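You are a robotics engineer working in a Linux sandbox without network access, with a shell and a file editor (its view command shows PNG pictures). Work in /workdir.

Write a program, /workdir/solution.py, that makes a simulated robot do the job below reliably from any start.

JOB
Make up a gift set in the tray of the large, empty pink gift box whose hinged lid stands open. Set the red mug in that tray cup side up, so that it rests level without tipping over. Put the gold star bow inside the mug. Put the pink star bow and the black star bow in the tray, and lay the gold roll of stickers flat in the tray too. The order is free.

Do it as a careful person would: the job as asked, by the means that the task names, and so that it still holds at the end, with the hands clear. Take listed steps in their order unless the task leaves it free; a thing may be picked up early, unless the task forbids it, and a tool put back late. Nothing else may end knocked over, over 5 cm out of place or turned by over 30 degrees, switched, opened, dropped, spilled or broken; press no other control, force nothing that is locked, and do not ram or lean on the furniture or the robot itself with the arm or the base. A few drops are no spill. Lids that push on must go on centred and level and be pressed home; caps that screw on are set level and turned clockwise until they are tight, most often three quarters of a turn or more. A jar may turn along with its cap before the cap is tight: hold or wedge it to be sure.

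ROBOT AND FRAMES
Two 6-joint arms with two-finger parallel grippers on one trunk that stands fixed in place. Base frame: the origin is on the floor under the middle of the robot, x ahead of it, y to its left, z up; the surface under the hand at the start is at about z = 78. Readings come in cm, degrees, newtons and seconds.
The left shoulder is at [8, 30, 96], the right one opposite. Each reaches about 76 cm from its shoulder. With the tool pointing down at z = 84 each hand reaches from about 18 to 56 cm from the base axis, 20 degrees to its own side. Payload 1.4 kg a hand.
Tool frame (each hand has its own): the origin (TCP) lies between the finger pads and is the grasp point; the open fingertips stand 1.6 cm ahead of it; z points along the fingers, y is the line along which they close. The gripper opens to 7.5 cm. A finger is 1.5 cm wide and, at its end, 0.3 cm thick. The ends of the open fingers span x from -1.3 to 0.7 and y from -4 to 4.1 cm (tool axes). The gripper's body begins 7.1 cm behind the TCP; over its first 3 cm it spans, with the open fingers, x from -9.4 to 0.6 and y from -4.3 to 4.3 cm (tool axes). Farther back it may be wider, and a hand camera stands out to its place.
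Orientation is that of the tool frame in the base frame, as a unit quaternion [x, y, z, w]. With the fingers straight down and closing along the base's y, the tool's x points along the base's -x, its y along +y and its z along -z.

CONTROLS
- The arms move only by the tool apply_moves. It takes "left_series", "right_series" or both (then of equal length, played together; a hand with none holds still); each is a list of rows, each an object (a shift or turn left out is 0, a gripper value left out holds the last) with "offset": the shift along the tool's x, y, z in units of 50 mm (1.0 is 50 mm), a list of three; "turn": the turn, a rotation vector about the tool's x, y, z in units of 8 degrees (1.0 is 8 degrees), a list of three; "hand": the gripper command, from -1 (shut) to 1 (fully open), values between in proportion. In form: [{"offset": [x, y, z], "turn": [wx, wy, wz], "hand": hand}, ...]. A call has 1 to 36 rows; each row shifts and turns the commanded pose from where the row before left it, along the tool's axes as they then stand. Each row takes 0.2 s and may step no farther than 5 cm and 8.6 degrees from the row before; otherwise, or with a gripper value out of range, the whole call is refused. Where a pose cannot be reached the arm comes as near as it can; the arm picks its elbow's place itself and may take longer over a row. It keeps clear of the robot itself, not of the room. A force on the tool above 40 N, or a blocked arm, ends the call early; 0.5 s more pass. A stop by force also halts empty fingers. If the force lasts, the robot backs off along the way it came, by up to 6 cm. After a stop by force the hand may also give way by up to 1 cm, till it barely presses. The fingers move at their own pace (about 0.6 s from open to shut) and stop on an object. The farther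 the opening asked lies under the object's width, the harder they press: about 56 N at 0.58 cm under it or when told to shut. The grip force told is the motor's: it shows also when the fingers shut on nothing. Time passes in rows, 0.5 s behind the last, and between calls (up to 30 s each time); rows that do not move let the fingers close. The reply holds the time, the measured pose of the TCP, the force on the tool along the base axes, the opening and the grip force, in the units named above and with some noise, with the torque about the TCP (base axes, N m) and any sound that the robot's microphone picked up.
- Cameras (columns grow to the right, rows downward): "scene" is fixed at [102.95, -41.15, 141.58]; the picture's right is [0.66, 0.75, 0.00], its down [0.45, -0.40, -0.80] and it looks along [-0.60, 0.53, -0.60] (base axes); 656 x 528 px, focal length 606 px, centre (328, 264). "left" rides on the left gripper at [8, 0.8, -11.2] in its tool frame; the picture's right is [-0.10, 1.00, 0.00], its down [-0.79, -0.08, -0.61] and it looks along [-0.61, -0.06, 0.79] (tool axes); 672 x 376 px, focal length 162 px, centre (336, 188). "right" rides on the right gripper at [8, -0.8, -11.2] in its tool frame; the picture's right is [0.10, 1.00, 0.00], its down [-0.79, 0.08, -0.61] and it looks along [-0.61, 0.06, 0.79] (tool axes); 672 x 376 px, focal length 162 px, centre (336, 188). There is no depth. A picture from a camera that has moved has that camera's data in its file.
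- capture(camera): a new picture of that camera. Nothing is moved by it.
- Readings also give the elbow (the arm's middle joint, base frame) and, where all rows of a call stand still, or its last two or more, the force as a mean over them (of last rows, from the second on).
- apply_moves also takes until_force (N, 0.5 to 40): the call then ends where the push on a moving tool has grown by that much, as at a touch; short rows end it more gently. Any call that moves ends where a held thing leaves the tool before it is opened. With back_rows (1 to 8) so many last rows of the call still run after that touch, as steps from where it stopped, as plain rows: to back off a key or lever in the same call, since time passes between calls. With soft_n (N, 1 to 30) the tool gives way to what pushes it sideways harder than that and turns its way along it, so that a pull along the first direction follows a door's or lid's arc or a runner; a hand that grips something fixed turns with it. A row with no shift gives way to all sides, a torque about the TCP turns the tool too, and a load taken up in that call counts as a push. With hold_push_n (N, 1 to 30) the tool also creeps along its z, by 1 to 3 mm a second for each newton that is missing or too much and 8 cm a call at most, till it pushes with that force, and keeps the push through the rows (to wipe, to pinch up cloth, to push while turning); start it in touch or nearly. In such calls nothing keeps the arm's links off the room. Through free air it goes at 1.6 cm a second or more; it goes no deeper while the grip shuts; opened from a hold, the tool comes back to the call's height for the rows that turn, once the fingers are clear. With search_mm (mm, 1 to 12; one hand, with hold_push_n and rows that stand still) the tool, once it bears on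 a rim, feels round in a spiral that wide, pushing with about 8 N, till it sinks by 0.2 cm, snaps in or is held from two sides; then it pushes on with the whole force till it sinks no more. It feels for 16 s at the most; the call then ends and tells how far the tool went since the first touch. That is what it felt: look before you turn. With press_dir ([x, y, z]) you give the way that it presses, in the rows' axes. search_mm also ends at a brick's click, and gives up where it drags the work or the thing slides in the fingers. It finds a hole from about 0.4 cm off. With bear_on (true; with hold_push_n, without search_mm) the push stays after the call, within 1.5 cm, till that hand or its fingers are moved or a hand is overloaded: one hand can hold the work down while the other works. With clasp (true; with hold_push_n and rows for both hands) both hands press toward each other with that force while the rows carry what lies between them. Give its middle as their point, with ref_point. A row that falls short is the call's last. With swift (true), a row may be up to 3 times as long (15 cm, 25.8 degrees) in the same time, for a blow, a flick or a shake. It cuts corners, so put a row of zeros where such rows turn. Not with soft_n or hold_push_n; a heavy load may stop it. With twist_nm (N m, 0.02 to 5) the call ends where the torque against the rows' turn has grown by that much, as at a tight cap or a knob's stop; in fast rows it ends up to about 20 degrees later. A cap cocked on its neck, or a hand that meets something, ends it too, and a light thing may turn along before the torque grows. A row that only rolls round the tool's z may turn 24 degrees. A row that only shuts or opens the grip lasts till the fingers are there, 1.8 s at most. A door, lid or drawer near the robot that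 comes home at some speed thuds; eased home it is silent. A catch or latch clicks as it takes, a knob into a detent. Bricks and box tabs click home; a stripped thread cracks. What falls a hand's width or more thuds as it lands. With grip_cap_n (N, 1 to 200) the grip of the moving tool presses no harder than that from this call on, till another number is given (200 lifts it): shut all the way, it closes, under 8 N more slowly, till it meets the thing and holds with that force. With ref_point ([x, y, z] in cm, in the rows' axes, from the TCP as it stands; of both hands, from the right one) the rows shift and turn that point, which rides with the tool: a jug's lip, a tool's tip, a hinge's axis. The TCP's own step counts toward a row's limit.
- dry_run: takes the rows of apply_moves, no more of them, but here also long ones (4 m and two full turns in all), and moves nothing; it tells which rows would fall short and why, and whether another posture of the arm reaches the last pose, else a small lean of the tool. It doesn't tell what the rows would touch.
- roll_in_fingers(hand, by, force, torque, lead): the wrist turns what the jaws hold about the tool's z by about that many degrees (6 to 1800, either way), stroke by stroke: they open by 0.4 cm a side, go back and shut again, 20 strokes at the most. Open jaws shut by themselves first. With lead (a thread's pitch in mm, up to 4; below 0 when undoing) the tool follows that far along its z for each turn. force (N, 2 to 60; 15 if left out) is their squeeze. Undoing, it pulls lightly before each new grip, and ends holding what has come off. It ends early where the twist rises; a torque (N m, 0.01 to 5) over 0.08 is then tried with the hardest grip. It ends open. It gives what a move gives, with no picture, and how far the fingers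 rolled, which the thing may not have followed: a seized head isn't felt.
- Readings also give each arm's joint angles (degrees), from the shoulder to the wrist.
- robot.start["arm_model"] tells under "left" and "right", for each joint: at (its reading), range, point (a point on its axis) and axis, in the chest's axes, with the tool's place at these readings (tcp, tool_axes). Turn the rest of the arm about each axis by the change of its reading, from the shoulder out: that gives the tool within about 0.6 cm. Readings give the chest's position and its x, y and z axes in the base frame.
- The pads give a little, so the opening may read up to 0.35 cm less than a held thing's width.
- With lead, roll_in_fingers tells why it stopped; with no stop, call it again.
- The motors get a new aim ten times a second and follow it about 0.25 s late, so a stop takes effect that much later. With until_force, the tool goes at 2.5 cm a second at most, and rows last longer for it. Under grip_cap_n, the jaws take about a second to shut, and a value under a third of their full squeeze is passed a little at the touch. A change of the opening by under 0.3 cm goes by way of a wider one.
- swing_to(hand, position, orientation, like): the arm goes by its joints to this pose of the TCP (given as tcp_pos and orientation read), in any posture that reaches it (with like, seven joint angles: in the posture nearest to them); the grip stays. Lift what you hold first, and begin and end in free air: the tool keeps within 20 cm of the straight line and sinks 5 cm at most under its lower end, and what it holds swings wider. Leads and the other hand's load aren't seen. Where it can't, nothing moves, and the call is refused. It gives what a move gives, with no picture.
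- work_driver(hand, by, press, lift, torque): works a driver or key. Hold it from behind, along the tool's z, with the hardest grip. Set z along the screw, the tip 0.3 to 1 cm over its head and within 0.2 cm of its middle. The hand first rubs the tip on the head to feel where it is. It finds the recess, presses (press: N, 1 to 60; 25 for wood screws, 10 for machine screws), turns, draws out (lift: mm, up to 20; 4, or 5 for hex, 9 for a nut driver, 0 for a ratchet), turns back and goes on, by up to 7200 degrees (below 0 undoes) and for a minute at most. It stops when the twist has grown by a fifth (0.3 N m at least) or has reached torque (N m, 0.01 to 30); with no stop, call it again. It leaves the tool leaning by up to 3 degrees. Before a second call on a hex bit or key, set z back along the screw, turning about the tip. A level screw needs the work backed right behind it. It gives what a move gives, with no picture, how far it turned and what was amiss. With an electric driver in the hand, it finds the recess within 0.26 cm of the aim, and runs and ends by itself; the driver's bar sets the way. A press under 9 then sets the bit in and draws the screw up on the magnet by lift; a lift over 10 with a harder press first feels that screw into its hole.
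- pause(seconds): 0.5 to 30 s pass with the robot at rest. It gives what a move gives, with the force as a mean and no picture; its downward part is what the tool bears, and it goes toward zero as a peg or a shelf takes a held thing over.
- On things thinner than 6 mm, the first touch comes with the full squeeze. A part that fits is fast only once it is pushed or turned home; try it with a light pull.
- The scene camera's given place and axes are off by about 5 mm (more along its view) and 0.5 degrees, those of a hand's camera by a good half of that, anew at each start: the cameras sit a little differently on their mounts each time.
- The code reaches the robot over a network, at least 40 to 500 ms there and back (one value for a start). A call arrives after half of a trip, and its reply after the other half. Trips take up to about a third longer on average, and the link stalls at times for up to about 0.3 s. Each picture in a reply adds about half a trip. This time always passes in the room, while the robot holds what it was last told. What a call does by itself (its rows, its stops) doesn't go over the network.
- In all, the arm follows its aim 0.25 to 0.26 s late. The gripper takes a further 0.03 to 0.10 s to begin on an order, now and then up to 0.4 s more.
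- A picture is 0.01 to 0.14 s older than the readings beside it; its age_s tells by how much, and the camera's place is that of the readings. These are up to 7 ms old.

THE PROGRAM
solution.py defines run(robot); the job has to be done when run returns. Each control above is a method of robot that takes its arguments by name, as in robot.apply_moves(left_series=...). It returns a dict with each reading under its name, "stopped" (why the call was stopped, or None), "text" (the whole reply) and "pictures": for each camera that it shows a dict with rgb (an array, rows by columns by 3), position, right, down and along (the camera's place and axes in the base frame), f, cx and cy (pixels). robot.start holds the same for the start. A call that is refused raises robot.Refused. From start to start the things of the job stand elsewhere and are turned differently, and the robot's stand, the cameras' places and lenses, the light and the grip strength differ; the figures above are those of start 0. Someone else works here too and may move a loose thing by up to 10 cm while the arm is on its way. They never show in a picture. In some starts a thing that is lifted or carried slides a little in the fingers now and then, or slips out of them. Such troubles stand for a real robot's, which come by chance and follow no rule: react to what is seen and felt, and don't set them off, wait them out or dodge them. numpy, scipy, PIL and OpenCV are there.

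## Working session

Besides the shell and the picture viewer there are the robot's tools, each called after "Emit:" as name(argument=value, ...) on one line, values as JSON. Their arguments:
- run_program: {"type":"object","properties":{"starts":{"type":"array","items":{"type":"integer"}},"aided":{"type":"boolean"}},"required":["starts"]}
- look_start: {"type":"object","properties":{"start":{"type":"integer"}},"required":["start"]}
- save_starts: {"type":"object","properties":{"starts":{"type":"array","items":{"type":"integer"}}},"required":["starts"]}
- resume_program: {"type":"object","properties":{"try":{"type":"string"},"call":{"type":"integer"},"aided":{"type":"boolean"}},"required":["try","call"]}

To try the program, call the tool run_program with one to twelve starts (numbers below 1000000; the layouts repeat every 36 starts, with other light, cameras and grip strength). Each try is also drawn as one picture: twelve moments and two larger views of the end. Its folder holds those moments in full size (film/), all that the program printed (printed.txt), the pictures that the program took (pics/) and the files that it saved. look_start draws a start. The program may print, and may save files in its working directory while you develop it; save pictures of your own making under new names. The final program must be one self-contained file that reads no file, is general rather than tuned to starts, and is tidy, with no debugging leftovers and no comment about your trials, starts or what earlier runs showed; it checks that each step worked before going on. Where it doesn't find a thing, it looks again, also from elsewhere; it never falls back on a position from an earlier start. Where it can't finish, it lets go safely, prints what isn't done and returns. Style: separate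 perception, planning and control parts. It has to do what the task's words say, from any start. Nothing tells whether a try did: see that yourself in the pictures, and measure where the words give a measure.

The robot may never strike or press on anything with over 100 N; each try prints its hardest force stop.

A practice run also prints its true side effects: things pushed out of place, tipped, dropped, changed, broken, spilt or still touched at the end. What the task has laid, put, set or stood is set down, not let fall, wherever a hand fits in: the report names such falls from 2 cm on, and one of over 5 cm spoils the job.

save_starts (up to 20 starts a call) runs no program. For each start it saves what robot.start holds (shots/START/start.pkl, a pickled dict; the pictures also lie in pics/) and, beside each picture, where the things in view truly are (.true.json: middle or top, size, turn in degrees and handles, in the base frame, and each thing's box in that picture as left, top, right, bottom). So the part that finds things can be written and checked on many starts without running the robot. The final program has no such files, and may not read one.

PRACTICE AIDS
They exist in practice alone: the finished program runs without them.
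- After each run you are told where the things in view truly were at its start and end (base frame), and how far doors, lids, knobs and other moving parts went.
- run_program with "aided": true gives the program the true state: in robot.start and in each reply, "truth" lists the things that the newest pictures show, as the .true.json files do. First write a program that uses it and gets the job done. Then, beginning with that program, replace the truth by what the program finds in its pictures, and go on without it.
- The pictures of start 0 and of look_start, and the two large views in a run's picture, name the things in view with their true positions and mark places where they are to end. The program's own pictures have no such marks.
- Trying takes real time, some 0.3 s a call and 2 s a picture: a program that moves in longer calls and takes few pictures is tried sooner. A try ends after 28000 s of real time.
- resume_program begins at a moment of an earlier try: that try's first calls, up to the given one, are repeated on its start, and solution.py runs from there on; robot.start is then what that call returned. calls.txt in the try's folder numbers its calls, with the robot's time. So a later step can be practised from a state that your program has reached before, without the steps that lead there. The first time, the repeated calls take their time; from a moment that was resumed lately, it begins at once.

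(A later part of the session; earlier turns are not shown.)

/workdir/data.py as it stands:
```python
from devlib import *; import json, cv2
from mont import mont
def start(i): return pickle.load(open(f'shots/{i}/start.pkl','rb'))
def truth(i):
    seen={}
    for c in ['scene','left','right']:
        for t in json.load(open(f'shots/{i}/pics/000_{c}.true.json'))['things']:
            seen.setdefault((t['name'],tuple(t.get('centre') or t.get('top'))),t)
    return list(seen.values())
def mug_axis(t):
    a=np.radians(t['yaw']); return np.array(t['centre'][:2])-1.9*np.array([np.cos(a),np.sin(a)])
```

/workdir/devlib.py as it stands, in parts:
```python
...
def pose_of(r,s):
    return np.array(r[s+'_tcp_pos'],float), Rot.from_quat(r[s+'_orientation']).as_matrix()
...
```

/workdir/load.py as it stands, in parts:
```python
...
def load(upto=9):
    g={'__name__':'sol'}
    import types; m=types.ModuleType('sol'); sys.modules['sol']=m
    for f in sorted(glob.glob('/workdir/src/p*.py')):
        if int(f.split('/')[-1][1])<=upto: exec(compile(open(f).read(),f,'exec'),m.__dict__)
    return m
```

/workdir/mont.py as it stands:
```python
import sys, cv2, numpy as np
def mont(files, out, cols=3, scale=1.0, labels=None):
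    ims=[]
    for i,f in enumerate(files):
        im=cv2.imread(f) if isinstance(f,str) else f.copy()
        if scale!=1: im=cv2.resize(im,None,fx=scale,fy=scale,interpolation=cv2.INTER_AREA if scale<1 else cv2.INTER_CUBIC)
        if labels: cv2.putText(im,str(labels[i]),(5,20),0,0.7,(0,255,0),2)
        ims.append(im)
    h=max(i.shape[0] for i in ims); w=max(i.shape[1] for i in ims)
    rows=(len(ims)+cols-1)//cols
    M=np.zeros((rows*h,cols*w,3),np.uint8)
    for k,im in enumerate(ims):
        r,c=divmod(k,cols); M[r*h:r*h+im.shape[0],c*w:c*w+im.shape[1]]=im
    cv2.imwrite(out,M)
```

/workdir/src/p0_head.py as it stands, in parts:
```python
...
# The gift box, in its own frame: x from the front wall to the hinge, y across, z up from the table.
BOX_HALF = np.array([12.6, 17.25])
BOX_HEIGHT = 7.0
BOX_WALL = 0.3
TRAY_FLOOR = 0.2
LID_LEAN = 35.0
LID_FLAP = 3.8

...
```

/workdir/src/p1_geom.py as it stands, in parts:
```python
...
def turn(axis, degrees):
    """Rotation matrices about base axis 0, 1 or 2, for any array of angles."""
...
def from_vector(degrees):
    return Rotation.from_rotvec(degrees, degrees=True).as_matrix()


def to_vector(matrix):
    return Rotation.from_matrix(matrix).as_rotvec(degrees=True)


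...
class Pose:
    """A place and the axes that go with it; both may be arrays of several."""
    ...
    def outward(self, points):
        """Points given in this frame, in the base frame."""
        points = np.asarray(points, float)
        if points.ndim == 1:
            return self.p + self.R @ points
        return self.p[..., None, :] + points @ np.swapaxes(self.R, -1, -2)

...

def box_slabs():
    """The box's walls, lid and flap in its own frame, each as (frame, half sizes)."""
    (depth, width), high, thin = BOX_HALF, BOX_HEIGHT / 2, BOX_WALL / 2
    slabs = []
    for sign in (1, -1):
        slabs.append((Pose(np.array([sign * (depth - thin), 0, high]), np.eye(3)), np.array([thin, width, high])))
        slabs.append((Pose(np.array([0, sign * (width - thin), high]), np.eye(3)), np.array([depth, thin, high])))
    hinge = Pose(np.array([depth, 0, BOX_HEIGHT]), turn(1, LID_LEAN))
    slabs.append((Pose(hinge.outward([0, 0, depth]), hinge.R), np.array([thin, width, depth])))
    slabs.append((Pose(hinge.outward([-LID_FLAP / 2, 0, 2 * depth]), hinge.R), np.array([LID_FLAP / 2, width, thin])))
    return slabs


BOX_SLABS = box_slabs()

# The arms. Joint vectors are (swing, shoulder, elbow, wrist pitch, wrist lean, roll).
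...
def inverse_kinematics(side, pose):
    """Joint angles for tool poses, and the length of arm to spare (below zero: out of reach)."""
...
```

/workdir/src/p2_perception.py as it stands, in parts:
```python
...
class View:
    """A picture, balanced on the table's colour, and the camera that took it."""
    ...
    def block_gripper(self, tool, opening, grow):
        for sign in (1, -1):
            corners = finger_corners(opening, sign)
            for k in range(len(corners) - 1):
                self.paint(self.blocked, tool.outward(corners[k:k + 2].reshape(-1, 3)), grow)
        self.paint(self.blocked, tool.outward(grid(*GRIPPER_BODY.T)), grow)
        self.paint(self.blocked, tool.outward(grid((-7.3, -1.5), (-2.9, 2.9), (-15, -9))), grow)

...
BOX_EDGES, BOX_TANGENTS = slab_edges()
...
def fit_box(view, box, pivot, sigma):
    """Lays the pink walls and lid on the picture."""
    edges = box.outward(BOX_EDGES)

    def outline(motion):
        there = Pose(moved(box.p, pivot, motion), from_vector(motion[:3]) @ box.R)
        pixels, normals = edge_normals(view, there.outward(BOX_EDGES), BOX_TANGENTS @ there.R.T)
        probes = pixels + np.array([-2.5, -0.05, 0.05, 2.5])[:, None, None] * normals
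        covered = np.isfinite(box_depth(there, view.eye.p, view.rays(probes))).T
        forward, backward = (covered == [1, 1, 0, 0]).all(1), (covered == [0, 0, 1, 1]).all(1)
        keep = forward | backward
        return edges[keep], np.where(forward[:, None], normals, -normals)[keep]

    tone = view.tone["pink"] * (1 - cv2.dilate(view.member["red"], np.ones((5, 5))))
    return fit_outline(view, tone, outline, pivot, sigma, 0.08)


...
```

```bash
cd /workdir; python3 - <<'E'
import re
p='src/p0_head.py'; s=open(p).read()
s=s.replace('''BOX_HALF = np.array([12.6, 17.25])
BOX_HEIGHT = 7.0
BOX_WALL = 0.3
TRAY_FLOOR = 0.2
LID_LEAN = 35.0
LID_FLAP = 3.8''','''BOX_HALF = np.array([12.58, 17.27])
BOX_FOOT, BOX_HEIGHT = 0.15, 7.0
BOX_WALL = 0.27
TRAY_FLOOR, TRAY_LINING = 0.2, 0.5
LID_LEAN, LID_LENGTH, LID_FLAP, LID_OVERHANG = 35.2, 25.4, 3.8, 0.1''')
open(p,'w').write(s)
p='src/p1_geom.py'; s=open(p).read()
a=s.index('def box_slabs'); b=s.index('BOX_SLABS = ')
s=s[:a]+'''def box_slabs():
    """The box's walls, lid and flap in its own frame, each as (frame, half sizes)."""
    (depth, width), thin = BOX_HALF, BOX_WALL / 2
    middle, high = (BOX_HEIGHT + BOX_FOOT) / 2, (BOX_HEIGHT - BOX_FOOT) / 2
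    slabs = []
    for sign in (1, -1):
        slabs.append((Pose(np.array([sign * (depth - thin), 0, middle]), np.eye(3)), (thin, width, high)))
        slabs.append((Pose(np.array([0, sign * (width - thin), middle]), np.eye(3)), (depth, thin, high)))
    hinge, width = Pose(np.array([depth + thin, 0, BOX_HEIGHT]), turn(1, LID_LEAN)), width + LID_OVERHANG
    slabs.append((Pose(hinge.outward([0, 0, LID_LENGTH / 2]), hinge.R), (thin, width, LID_LENGTH / 2)))
    slabs.append((Pose(hinge.outward([-LID_FLAP / 2, 0, LID_LENGTH]), hinge.R), (LID_FLAP / 2, width, thin)))
    return [(frame, np.array(half)) for frame, half in slabs]


'''+s[b:]
open(p,'w').write(s)
p='src/p2_perception.py'; s=open(p).read()
s=s.replace('''    edges = box.outward(BOX_EDGES)

''','''    edges = BOX_EDGES.copy()
    within = (np.abs(edges[:, :2]) < BOX_HALF - BOX_WALL / 2).all(1)
    edges[within, 2] = np.maximum(edges[within, 2], TRAY_LINING)
    edges = box.outward(edges)

''')
open(p,'w').write(s)
E
cat > t_err.py <<'E'
from data import *; from load import load
S=load(2)
np.set_printoptions(suppress=True,linewidth=200)
for st in (0,7,12):
    print(st)
    for r,c in pickle.load(open(f'runs/005_start{st}/log.pkl','rb')):
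        w=S.View(c['pictures']['left']); tool=S.Pose(*pose_of(r,'left')); w.block_gripper(tool,7.5,6)
        f=S.fit_box(w,S.Pose(np.array([72,-9,78.]),S.turn(2,-2)),tool.p,(3,3,3,.8,.8,.6))
        Q=S.from_vector(f.motion[:3]).T; t=-Q@f.motion[3:]
        q=S.inverse_kinematics('left',tool)[0]; q2=S.inverse_kinematics('left',S.Pose(tool.p,Q@tool.R))[0]
        m=S.turn(2,-q[0])@Q@tool.R@S.FINGERS_DOWN; e=Rot.from_matrix(m).as_euler('YXZ',degrees=True)-[q[1:4].sum()-180,q[4],q[5]]
        print(np.round(q).astype(int),'base',np.round(S.to_vector(Q),1),'tool',np.round(tool.R.T@S.to_vector(Q),1),'wrist',np.round(e,1),'t',np.round(t,1),f'{f.share:.2f}',f.count,np.round(f.spread[3:],1))
E
python3 t_err.py
```

```text
0
[-2 35 72 72  0  2] base [-0.8  1.   2. ] tool [ 0.8  1.  -2.1] wrist [ 1.  -0.9  2. ] t [0.2 0.3 0. ] 0.98 177 [0.3 0.2 0.2]
[-3 26 86 59  0  3] base [-1.2  1.2  2. ] tool [ 0.9  1.1 -2.2] wrist [ 1.1 -0.9  2.2] t [ 0.1  0.4 -0. ] 0.99 180 [0.2 0.2 0.2]
[-6 29 75 57  2  6] base [-1.3  1.2  1.9] tool [ 0.6  1.2 -2.2] wrist [ 1.1 -0.7  2.3] t [-0.1  0.5  0.1] 1.00 235 [0.1 0.1 0.1]
[-7 20 79 52  3  6] base [-1.5  1.3  1.7] tool [ 0.5  1.3 -2.2] wrist [ 1.2 -0.6  2.2] t [-0.1  0.5 -0. ] 1.00 260 [0.2 0.1 0.2]
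[-11  30  68  62   4  10] base [-1.2  1.2  1.9] tool [ 0.5  1.2 -2.2] wrist [ 1.1 -0.7  2.2] t [ 0.   0.5 -0. ] 0.87 199 [0.1 0.1 0.2]
[-7 30 73 57  3  6] base [-1.1  1.2  1.7] tool [ 0.5  1.2 -2. ] wrist [ 1.1 -0.6  2.1] t [-0.2  0.3  0.1] 0.99 236 [0.1 0.1 0.1]
[-19  41  59  69   0   0] base [-0.6  1.5  2.1] tool [ 0.7  1.2 -2.2] wrist [ 1.2 -0.7  2.2] t [0.1 0.5 0.1] 1.00 102 [0.3 0.1 0.1]
[-19  42  58  72   6  38] base [-0.5  1.1  2. ] tool [-0.2  1.2 -2. ] wrist [ 1.  -0.6  2.1] t [-0.2  0.2  0.1] 0.95 208 [0.1 0.2 0.1]
[-21  42  58  73  -6 -38] base [-0.4  1.2  2.4] tool [ 0.8  0.3 -2.5] wrist [ 0.7 -0.5  2.5] t [ 0.1  0.4 -0.2] 0.84 108 [0.2 0.2 0.3]
[-35  53  38  88   0   0] base [0.1 0.7 2.4] tool [ 0.3  0.6 -2.4] wrist [ 0.6 -0.3  2.4] t [-0.1  0.3 -0. ] 0.98 52 [0.7 0.7 0.6]
[-28  53  32  65   1   2] base [-0.9  1.6  1.2] tool [ 0.7  1.1 -1.8] wrist [ 1.  -0.7  1.8] t [ 0.1  0.5 -0.3] 0.98 208 [0.1 0.1 0.1]
[-22  60  21  60   1   1] base [-1.1  1.7  1.1] tool [ 0.5  1.2 -1.8] wrist [ 1.2 -0.6  1.8] t [-0.2  0.5 -0.5] 0.98 247 [0.1 0.  0.1]
[ 6 22 92 66  0 54] base [-0.9  0.5  2.1] tool [ 0.   1.  -2.1] wrist [ 0.6 -0.8  2.1] t [ 0.1  0.1 -0.1] 0.99 66 [0.1 0.2 0.2]
[ -6  22  92  66   0 -53] base [-0.5  1.1  2.6] tool [ 1.2  0.1 -2.6] wrist [ 1.  -0.7  2.6] t [ 0.1  0.1 -0. ] 1.00 14 [0.8 0.8 0.6]
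[-3 35 72 73  0  3] base [-0.7  1.   2. ] tool [ 0.7  1.  -2. ] wrist [ 1.  -0.8  2. ] t [0.1 0.1 0.2] 1.00 167 [0.3 0.5 0.2]
7
[-3 35 72 73  0  2] base [ 0.4 -2.3 -1.8] tool [-0.4 -2.3  1.8] wrist [-2.3  0.5 -1.8] t [-0.2  0.  -0.3] 0.98 152 [0.3 0.5 0.3]
[-3 26 86 59  0  3] base [ 0.9 -2.3 -1.6] tool [-0.6 -2.3  1.7] wrist [-2.3  0.7 -1.8] t [-0.4  0.1  0. ] 0.99 198 [0.2 0.4 0.2]
[-6 29 74 57  2  6] base [ 1.  -2.2 -1.4] tool [-0.5 -2.2  1.6] wrist [-2.2  0.7 -1.7] t [-0.3 -0.1  0.1] 1.00 216 [0.2 0.1 0.2]
[-7 21 78 52  3  6] base [ 1.2 -2.1 -1.2] tool [-0.5 -2.1  1.6] wrist [-2.1  0.7 -1.8] t [-0.3 -0.1  0.3] 1.00 245 [0.2 0.1 0.2]
[-10  31  67  62   4  10] base [ 0.9 -2.2 -1.5] tool [-0.3 -2.2  1.7] wrist [-2.1  0.6 -1.8] t [-0.2 -0.1  0.1] 0.99 206 [0.2 0.1 0.2]
[-7 30 74 57  3  7] base [ 1.1 -2.2 -1.6] tool [-0.5 -2.2  1.9] wrist [-2.1  0.7 -2. ] t [-0.3 -0.3  0. ] 0.99 216 [0.1 0.1 0.2]
[-20  41  58  70   0   0] base [ 0.5 -2.4 -1.5] tool [-0.9 -2.1  1.7] wrist [-2.1  0.9 -1.7] t [-0.3 -0.3 -0.1] 0.95 106 [0.1 0.1 0.1]
[-19  41  58  72   6  38] base [ 0.3 -2.3 -2. ] tool [ 0.8 -2.3  1.9] wrist [-2.3  0.7 -2.1] t [-0.3 -0.5 -0.1] 0.99 232 [0.1 0.2 0.1]
[-21  42  58  72  -6 -38] base [ 0.4 -2.6 -1.5] tool [-2.1 -1.   1.9] wrist [-2.1  1.  -1.7] t [-0.1 -0.1 -0.1] 0.96 168 [0.1 0.2 0.2]
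[-35  53  39  87   0   0] base [-0.4 -1.2 -1.9] tool [-0.4 -1.2  1.9] wrist [-1.2  0.3 -1.9] t [ 0.1 -0.5 -0.1] 0.88 83 [0.7 0.2 0.4]
[-27  53  33  65   1   2] base [ 0.4 -2.6 -1.7] tool [-0.5 -2.2  2.2] wrist [-2.2  0.5 -2.2] t [-0.3 -0.5 -0.2] 0.97 224 [0.1 0.1 0.1]
[-22  62  19  61   1   1] base [ 0.4 -4.  -1.2] tool [-0.6 -3.6  2. ] wrist [-3.6  0.6 -2.1] t [-0.1 -0.7  0.8] 0.99 241 [0.1 0.  0.1]
[ 6 22 92 66  0 54] base [ 1.1 -2.5 -1.9] tool [ 1.6 -2.3  1.9] wrist [-2.7  0.8 -1.9] t [-0.1 -0.4 -0.3] 1.00 83 [0.1 0.2 0.1]
[ -6  22  93  66   0 -54] base [ 0.5 -0.8 -1.9] tool [-1.   0.   1.9] wrist [-0.8  0.6 -1.9] t [-0.  -0.1  0. ] 1.00 19 [0.8 0.8 0.6]
[-3 35 72 73  0  2] base [ 0.5 -2.3 -2.2] tool [-0.5 -2.3  2.2] wrist [-2.3  0.5 -2.2] t [-0.2 -0.1 -0.3] 0.99 151 [0.3 0.5 0.3]
12
[-2 35 73 72  0  2] base [ 1.1 -1.  -0.5] tool [-1.1 -1.   0.5] wrist [-0.9  1.2 -0.5] t [ 0.3 -0.1 -0.2] 0.99 162 [0.3 0.5 0.2]
[-3 26 86 59  0  3] base [ 1.  -0.7 -0.7] tool [-0.9 -0.7  0.8] wrist [-0.7  0.9 -0.8] t [ 0.4  0.2 -0.2] 0.99 170 [0.3 0.4 0.2]
[-7 29 74 57  2  6] base [ 1.2 -0.8 -0.4] tool [-1.  -0.8  0.8] wrist [-0.7  1.  -0.8] t [0.3 0.2 0.1] 1.00 226 [0.1 0.1 0.2]
[-7 21 78 52  3  6] base [ 1.1 -0.6 -0.1] tool [-0.9 -0.6  0.7] wrist [-0.5  1.  -0.7] t [0.4 0.2 0.1] 1.00 256 [0.2 0.1 0.2]
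[-11  30  69  61   4  10] base [ 1.3 -0.8 -0.4] tool [-1.  -0.8  0.8] wrist [-0.7  1.2 -0.8] t [0.4 0.1 0.1] 1.00 219 [0.2 0.1 0.2]
[-7 30 74 57  3  7] base [ 1.3 -0.8 -0.4] tool [-1.1 -0.8  0.8] wrist [-0.6  1.2 -0.9] t [ 0.3 -0.   0. ] 0.99 230 [0.1 0.1 0.1]
[-20  41  59  70   0   0] base [ 1.1 -1.  -0.7] tool [-1.2 -0.6  0.9] wrist [-0.6  1.2 -0.9] t [ 0.4 -0.1 -0.2] 0.95 103 [0.2 0.1 0.1]
[-19  42  58  72   6  38] base [ 1.  -1.1 -0.7] tool [-0.5 -1.3  0.8] wrist [-0.8  1.2 -0.9] t [ 0.3 -0.1 -0.2] 0.97 218 [0.1 0.2 0.1]
[-21  42  58  73  -6 -39] base [ 1.1 -1.4 -0.6] tool [-1.6  0.3  0.9] wrist [-0.8  1.4 -0.8] t [ 0.3 -0.2 -0.3] 0.96 165 [0.1 0.2 0.2]
[-35  53  39  88   0   0] base [ 1.  -1.1 -1. ] tool [-1.5 -0.3  1. ] wrist [-0.4  1.5 -1. ] t [ 0.1 -0.4  0.1] 0.89 72 [0.7 0.7 0.6]
[-27  53  32  65   1   2] base [ 1.1 -1.1 -0.6] tool [-1.  -0.5  1.2] wrist [-0.5  1.1 -1.2] t [ 0.4 -0.4 -0.2] 0.97 210 [0.1 0.1 0.1]
[-22  59  22  59   1   1] base [ 1.3 -1.2 -0.1] tool [-1.2 -0.7  1.1] wrist [-0.6  1.2 -1.2] t [ 0.3 -0.4  0.1] 0.99 246 [0.1 0.1 0.1]
[ 6 22 93 66  1 54] base [ 0.8 -0.9 -0.9] tool [ 0.4 -1.2  0.8] wrist [-1.   0.7 -0.9] t [ 0.2  0.4 -0.5] 0.99 70 [0.1 0.2 0.1]
[ -6  22  93  66   0 -53] base [ 2.  -1.3 -0.9] tool [-2.1  1.1  0.9] wrist [-1.1  2.1 -0.9] t [ 0.  0. -0.] 0.82 14 [0.8 0.8 0.6]
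[-3 35 72 73  0  2] base [ 1.1 -1.  -0.9] tool [-1.2 -1.   0.9] wrist [-0.9  1.2 -0.9] t [ 0.3 -0.1 -0.2] 0.99 160 [0.3 0.5 0.2]
```

```bash
cd /workdir && ls -la . src runs && cat src/p0_head.py src/p1_geom.py
```

```text
.:
total 100
drwxr-xr-x  8 agent agent  4096 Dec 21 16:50 .
drwxr-xr-x 22 root  root   4096 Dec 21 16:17 ..
-rw-r--r--  1 agent agent   502 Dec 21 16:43 data.py
-rw-r--r--  1 agent agent  3034 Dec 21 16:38 devlib.py
-rw-r--r--  1 agent agent 24006 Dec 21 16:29 layouts.txt
-rw-r--r--  1 agent agent   285 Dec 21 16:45 load.py
-rw-r--r--  1 agent agent   680 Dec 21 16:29 mont.py
drwxr-xr-x  2 agent agent  4096 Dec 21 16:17 pics
-rw-r--r--  1 agent agent  1638 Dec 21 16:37 pnp0.py
drwxr-xr-x  9 agent agent  4096 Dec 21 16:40 runs
drwxr-xr-x 38 agent agent  4096 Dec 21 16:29 shots
-rw-r--r--  1 agent agent  4588 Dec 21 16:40 solution.py
drwxr-xr-x  2 agent agent  4096 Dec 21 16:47 src
drwxr-xr-x  3 agent agent  4096 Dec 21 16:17 start0
-rw-r--r--  1 agent agent   918 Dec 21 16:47 t_box.py
-rw-r--r--  1 agent agent  3790 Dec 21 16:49 t_dims.py
-rw-r--r--  1 agent agent   899 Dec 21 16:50 t_err.py
-rw-r--r--  1 agent agent  2566 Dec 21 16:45 t_model.py
drwxr-xr-x  2 agent agent  4096 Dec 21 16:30 v

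runs:
total 36
drwxr-xr-x 9 agent agent 4096 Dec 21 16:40 .
drwxr-xr-x 8 agent agent 4096 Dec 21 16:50 ..
drwxr-xr-x 4 agent agent 4096 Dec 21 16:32 003_start0
drwxr-xr-x 4 agent agent 4096 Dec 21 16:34 004_start0
drwxr-xr-x 4 agent agent 4096 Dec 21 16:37 005_start0
drwxr-xr-x 4 agent agent 4096 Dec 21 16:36 005_start12
drwxr-xr-x 4 agent agent 4096 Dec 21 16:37 005_start7
drwxr-xr-x 4 agent agent 4096 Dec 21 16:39 006_start0
drwxr-xr-x 4 agent agent 4096 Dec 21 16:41 007_start0

src:
total 36
drwxr-xr-x 2 agent agent  4096 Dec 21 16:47 .
drwxr-xr-x 8 agent agent  4096 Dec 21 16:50 ..
-rw-r--r-- 1 agent agent  1513 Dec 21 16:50 p0_head.py
-rw-r--r-- 1 agent agent  6908 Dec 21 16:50 p1_geom.py
-rw-r--r-- 1 agent agent 14045 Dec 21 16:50 p2_perception.py
"""Make up a gift set: mug, sticker roll and two bows into the tray, the gold bow into the mug.

Parts: geometry, perception, planning, control, and the job that ties them together.
Lengths are in cm and angles in degrees, in the base frame unless said otherwise.
"""
from dataclasses import dataclass, field, replace

import cv2
import numpy as np
from scipy.ndimage import gaussian_filter1d
from scipy.spatial.transform import Rotation

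TABLE_Z = 78.0
UP = np.array([0.0, 0.0, 1.0])
SIDES = ("left", "right")

# The gift box, in its own frame: x from the front wall to the hinge, y across, z up from the table.
BOX_HALF = np.array([12.58, 17.27])
BOX_FOOT, BOX_HEIGHT = 0.15, 7.0
BOX_WALL = 0.27
TRAY_FLOOR, TRAY_LINING = 0.2, 0.5
LID_LEAN, LID_LENGTH, LID_FLAP, LID_OVERHANG = 35.2, 25.4, 3.8, 0.1


@dataclass(frozen=True)
class Kind:
    """A round thing of the job."""
    colour: str
    radius: float
    height: float


MUG, ROLL = "red mug", "gold roll of stickers"
GOLD_BOW, PINK_BOW, BLACK_BOW = "gold star bow", "pink star bow", "black star bow"
BOWS = (GOLD_BOW, PINK_BOW, BLACK_BOW)
KINDS = {
    MUG: Kind("red", 3.9, 9.5),
    ROLL: Kind("gold", 3.2, 3.0),
    GOLD_BOW: Kind("gold", 2.55, 1.9),
    PINK_BOW: Kind("pink", 2.55, 1.9),
    BLACK_BOW: Kind("black", 2.55, 1.9),
}
MUG_WALL = 0.4
# Middle line of the mug's handle: distance from the mug's axis, height over its foot.
HANDLE = np.array([[4.5, 7.9], [5.6, 7.8], [6.6, 7.1], [7.2, 5.8], [7.0, 4.5], [6.3, 3.4], [5.3, 2.7], [4.4, 2.4]])


# ======================================================================================
# Geometry
# ======================================================================================

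def turn(axis, degrees):
    """Rotation matrices about base axis 0, 1 or 2, for any array of angles."""
    angle = np.radians(np.asarray(degrees, float))
    i, j = (axis + 1) % 3, (axis + 2) % 3
    matrix = np.zeros(angle.shape + (3, 3))
    matrix[..., axis, axis] = 1.0
    matrix[..., i, i] = matrix[..., j, j] = np.cos(angle)
    matrix[..., j, i] = np.sin(angle)
    matrix[..., i, j] = -np.sin(angle)
    return matrix


def from_vector(degrees):
    return Rotation.from_rotvec(degrees, degrees=True).as_matrix()


def to_vector(matrix):
    return Rotation.from_matrix(matrix).as_rotvec(degrees=True)


def wrap(degrees):
    return (np.asarray(degrees) + 180.0) % 360.0 - 180.0


def bearing(vector):
    vector = np.asarray(vector)
    return np.degrees(np.arctan2(vector[..., 1], vector[..., 0]))


def heading(degrees):
    """Level unit vectors."""
    angle = np.radians(np.asarray(degrees, float))
    return np.stack([np.cos(angle), np.sin(angle), np.zeros_like(angle)], -1)


def length(vectors):
    return np.linalg.norm(vectors, axis=-1)


def ramp(values, low, high):
    return np.clip((values - low) / (high - low), 0.0, 1.0)


def grid(*axes):
    """All combinations of the given values, one to a row."""
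    return np.stack([part.ravel() for part in np.meshgrid(*axes, indexing="ij")], -1).astype(float)


def at_height(xy, z):
    xy = np.asarray(xy, float)[..., :2]
    return np.concatenate([xy, np.broadcast_to(np.asarray(z, float)[..., None], xy.shape[:-1] + (1,))], -1)


@dataclass
class Pose:
    """A place and the axes that go with it; both may be arrays of several."""
    p: np.ndarray
    R: np.ndarray

    def __getitem__(self, index):
        return Pose(self.p[index], self.R[index])

    def shifted(self, shift):
        p = self.p + shift
        return Pose(p, np.broadcast_to(self.R, p.shape + (3,)))

    def outward(self, points):
        """Points given in this frame, in the base frame."""
        points = np.asarray(points, float)
        if points.ndim == 1:
            return self.p + self.R @ points
        return self.p[..., None, :] + points @ np.swapaxes(self.R, -1, -2)

    def inward(self, points):
        """Points given in the base frame, in this (single) frame."""
        return (points - self.p) @ self.R


def box_slabs():
    """The box's walls, lid and flap in its own frame, each as (frame, half sizes)."""
    (depth, width), thin = BOX_HALF, BOX_WALL / 2
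    middle, high = (BOX_HEIGHT + BOX_FOOT) / 2, (BOX_HEIGHT - BOX_FOOT) / 2
    slabs = []
    for sign in (1, -1):
        slabs.append((Pose(np.array([sign * (depth - thin), 0, middle]), np.eye(3)), (thin, width, high)))
        slabs.append((Pose(np.array([0, sign * (width - thin), middle]), np.eye(3)), (depth, thin, high)))
    hinge, width = Pose(np.array([depth + thin, 0, BOX_HEIGHT]), turn(1, LID_LEAN)), width + LID_OVERHANG
    slabs.append((Pose(hinge.outward([0, 0, LID_LENGTH / 2]), hinge.R), (thin, width, LID_LENGTH / 2)))
    slabs.append((Pose(hinge.outward([-LID_FLAP / 2, 0, LID_LENGTH]), hinge.R), (LID_FLAP / 2, width, thin)))
    return [(frame, np.array(half)) for frame, half in slabs]


BOX_SLABS = box_slabs()

# The arms. Joint vectors are (swing, shoulder, elbow, wrist pitch, wrist lean, roll).
SWING_AXIS = {"left": np.array([6.0, 30.0, 0.0]), "right": np.array([6.0, -30.0, 0.0])}
SHOULDER_OUT, SHOULDER_Z = 2.0, 96.0
UPPER_ARM, FOREARM, WRIST_LINK = 26.4, 25.21, 7.38
ELBOW_STRAIGHT = 13.77
WRIST_IN_TOOL = np.array([-4.4, 0.0, -16.65])
JOINT_LOW = np.array([-140.0, -88.0, 0.0, -88.0, -88.0, -118.0])
JOINT_HIGH = np.array([140.0, 118.0, 175.0, 88.0, 88.0, 118.0])
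FINGERS_DOWN = np.diag([-1.0, 1.0, -1.0])
FULL_OPENING = 7.5


def tool_axes(yaw, tilt, roll=0.0):
    """Fingers down, tipped toward the bearing `yaw` by `tilt`, then rolled about themselves."""
    return turn(2, yaw) @ turn(1, -np.asarray(tilt, float)) @ FINGERS_DOWN @ turn(2, roll)


def inverse_kinematics(side, pose):
    """Joint angles for tool poses, and the length of arm to spare (below zero: out of reach)."""
    wrist = pose.outward(WRIST_IN_TOOL) - SWING_AXIS[side]
    swing = bearing(wrist)
    m = turn(2, -swing) @ pose.R @ FINGERS_DOWN
    pitch = np.pi + np.arctan2(m[..., 0, 2], m[..., 2, 2])
    lean = -np.arcsin(np.clip(m[..., 1, 2], -1, 1))
    roll = np.arctan2(m[..., 1, 0], m[..., 1, 1])
    out = length(wrist[..., :2]) - SHOULDER_OUT - WRIST_LINK * np.sin(pitch)
    up = wrist[..., 2] - SHOULDER_Z - WRIST_LINK * np.cos(pitch)
    span = np.hypot(out, up)
    bend = np.arccos(np.clip((span ** 2 - UPPER_ARM ** 2 - FOREARM ** 2) / (2 * UPPER_ARM * FOREARM), -1, 1))
    shoulder = np.arctan2(out, up) - np.arctan2(FOREARM * np.sin(bend), UPPER_ARM + FOREARM * np.cos(bend))
    elbow = bend + np.radians(ELBOW_STRAIGHT)
    angles = [np.radians(swing), shoulder, elbow, pitch - shoulder - elbow, lean, roll]
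    return np.degrees(np.stack(angles, -1)), UPPER_ARM + FOREARM - span


def arm_points(side, joints):
    """Shoulder, elbow, wrist pitch joint and wrist middle."""
    ahead = heading(joints[..., 0])
    points = [SWING_AXIS[side] + SHOULDER_OUT * ahead + SHOULDER_Z * UP]
    slants = np.cumsum(joints[..., 1:4], -1) - [0.0, ELBOW_STRAIGHT, 0.0]
    for k, link in enumerate((UPPER_ARM, FOREARM, WRIST_LINK)):
        slant = np.radians(slants[..., k, None])
        points.append(points[-1] + link * (np.sin(slant) * ahead + np.cos(slant) * UP))
    return np.stack(points, -2)


def wrist_axes(joints):
    pitch = joints[..., 1:4].sum(-1) - 180.0
    return turn(2, joints[..., 0]) @ turn(1, pitch) @ turn(0, joints[..., 4]) @ turn(2, joints[..., 5]) @ FINGERS_DOWN


def forward_kinematics(side, joints):
    axes = wrist_axes(joints)
    return Pose(arm_points(side, joints)[..., 3, :] - axes @ WRIST_IN_TOOL, axes)


# A finger's cross-sections in the tool frame: z, the least and the greatest x, thickness.
FINGER = np.array([[1.6, -0.9, 0.6, 0.3], [-0.5, -3.0, 0.7, 0.7], [-2.3, -4.6, 0.7, 1.3],
                   [-4.1, -6.6, 0.7, 1.95], [-5.3, -10.0, 0.7, 2.3], [-6.8, -10.0, 0.7, 2.3]])
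GRIPPER_BODY = np.array([[-10.4, -5.0, -9.0], [0.8, 5.0, -6.2]])
CAMERA_IN_TOOL = np.array([8.6, 0.0, -11.9])


def finger_corners(opening, sign):
    """The four corners of each cross-section of one finger, in the tool frame."""
    return np.array([[[x, sign * (opening / 2 + y), z] for x in (low, high) for y in (0, thick)]
                     for z, low, high, thick in FINGER])


def chain(first, last, radius, spacing):
    """Spheres (x, y, z, radius) along a line."""
    count = int(np.ceil(length(np.subtract(last, first)) / spacing)) + 1
    return np.column_stack([np.linspace(first, last, count), np.full(count, radius)])
```

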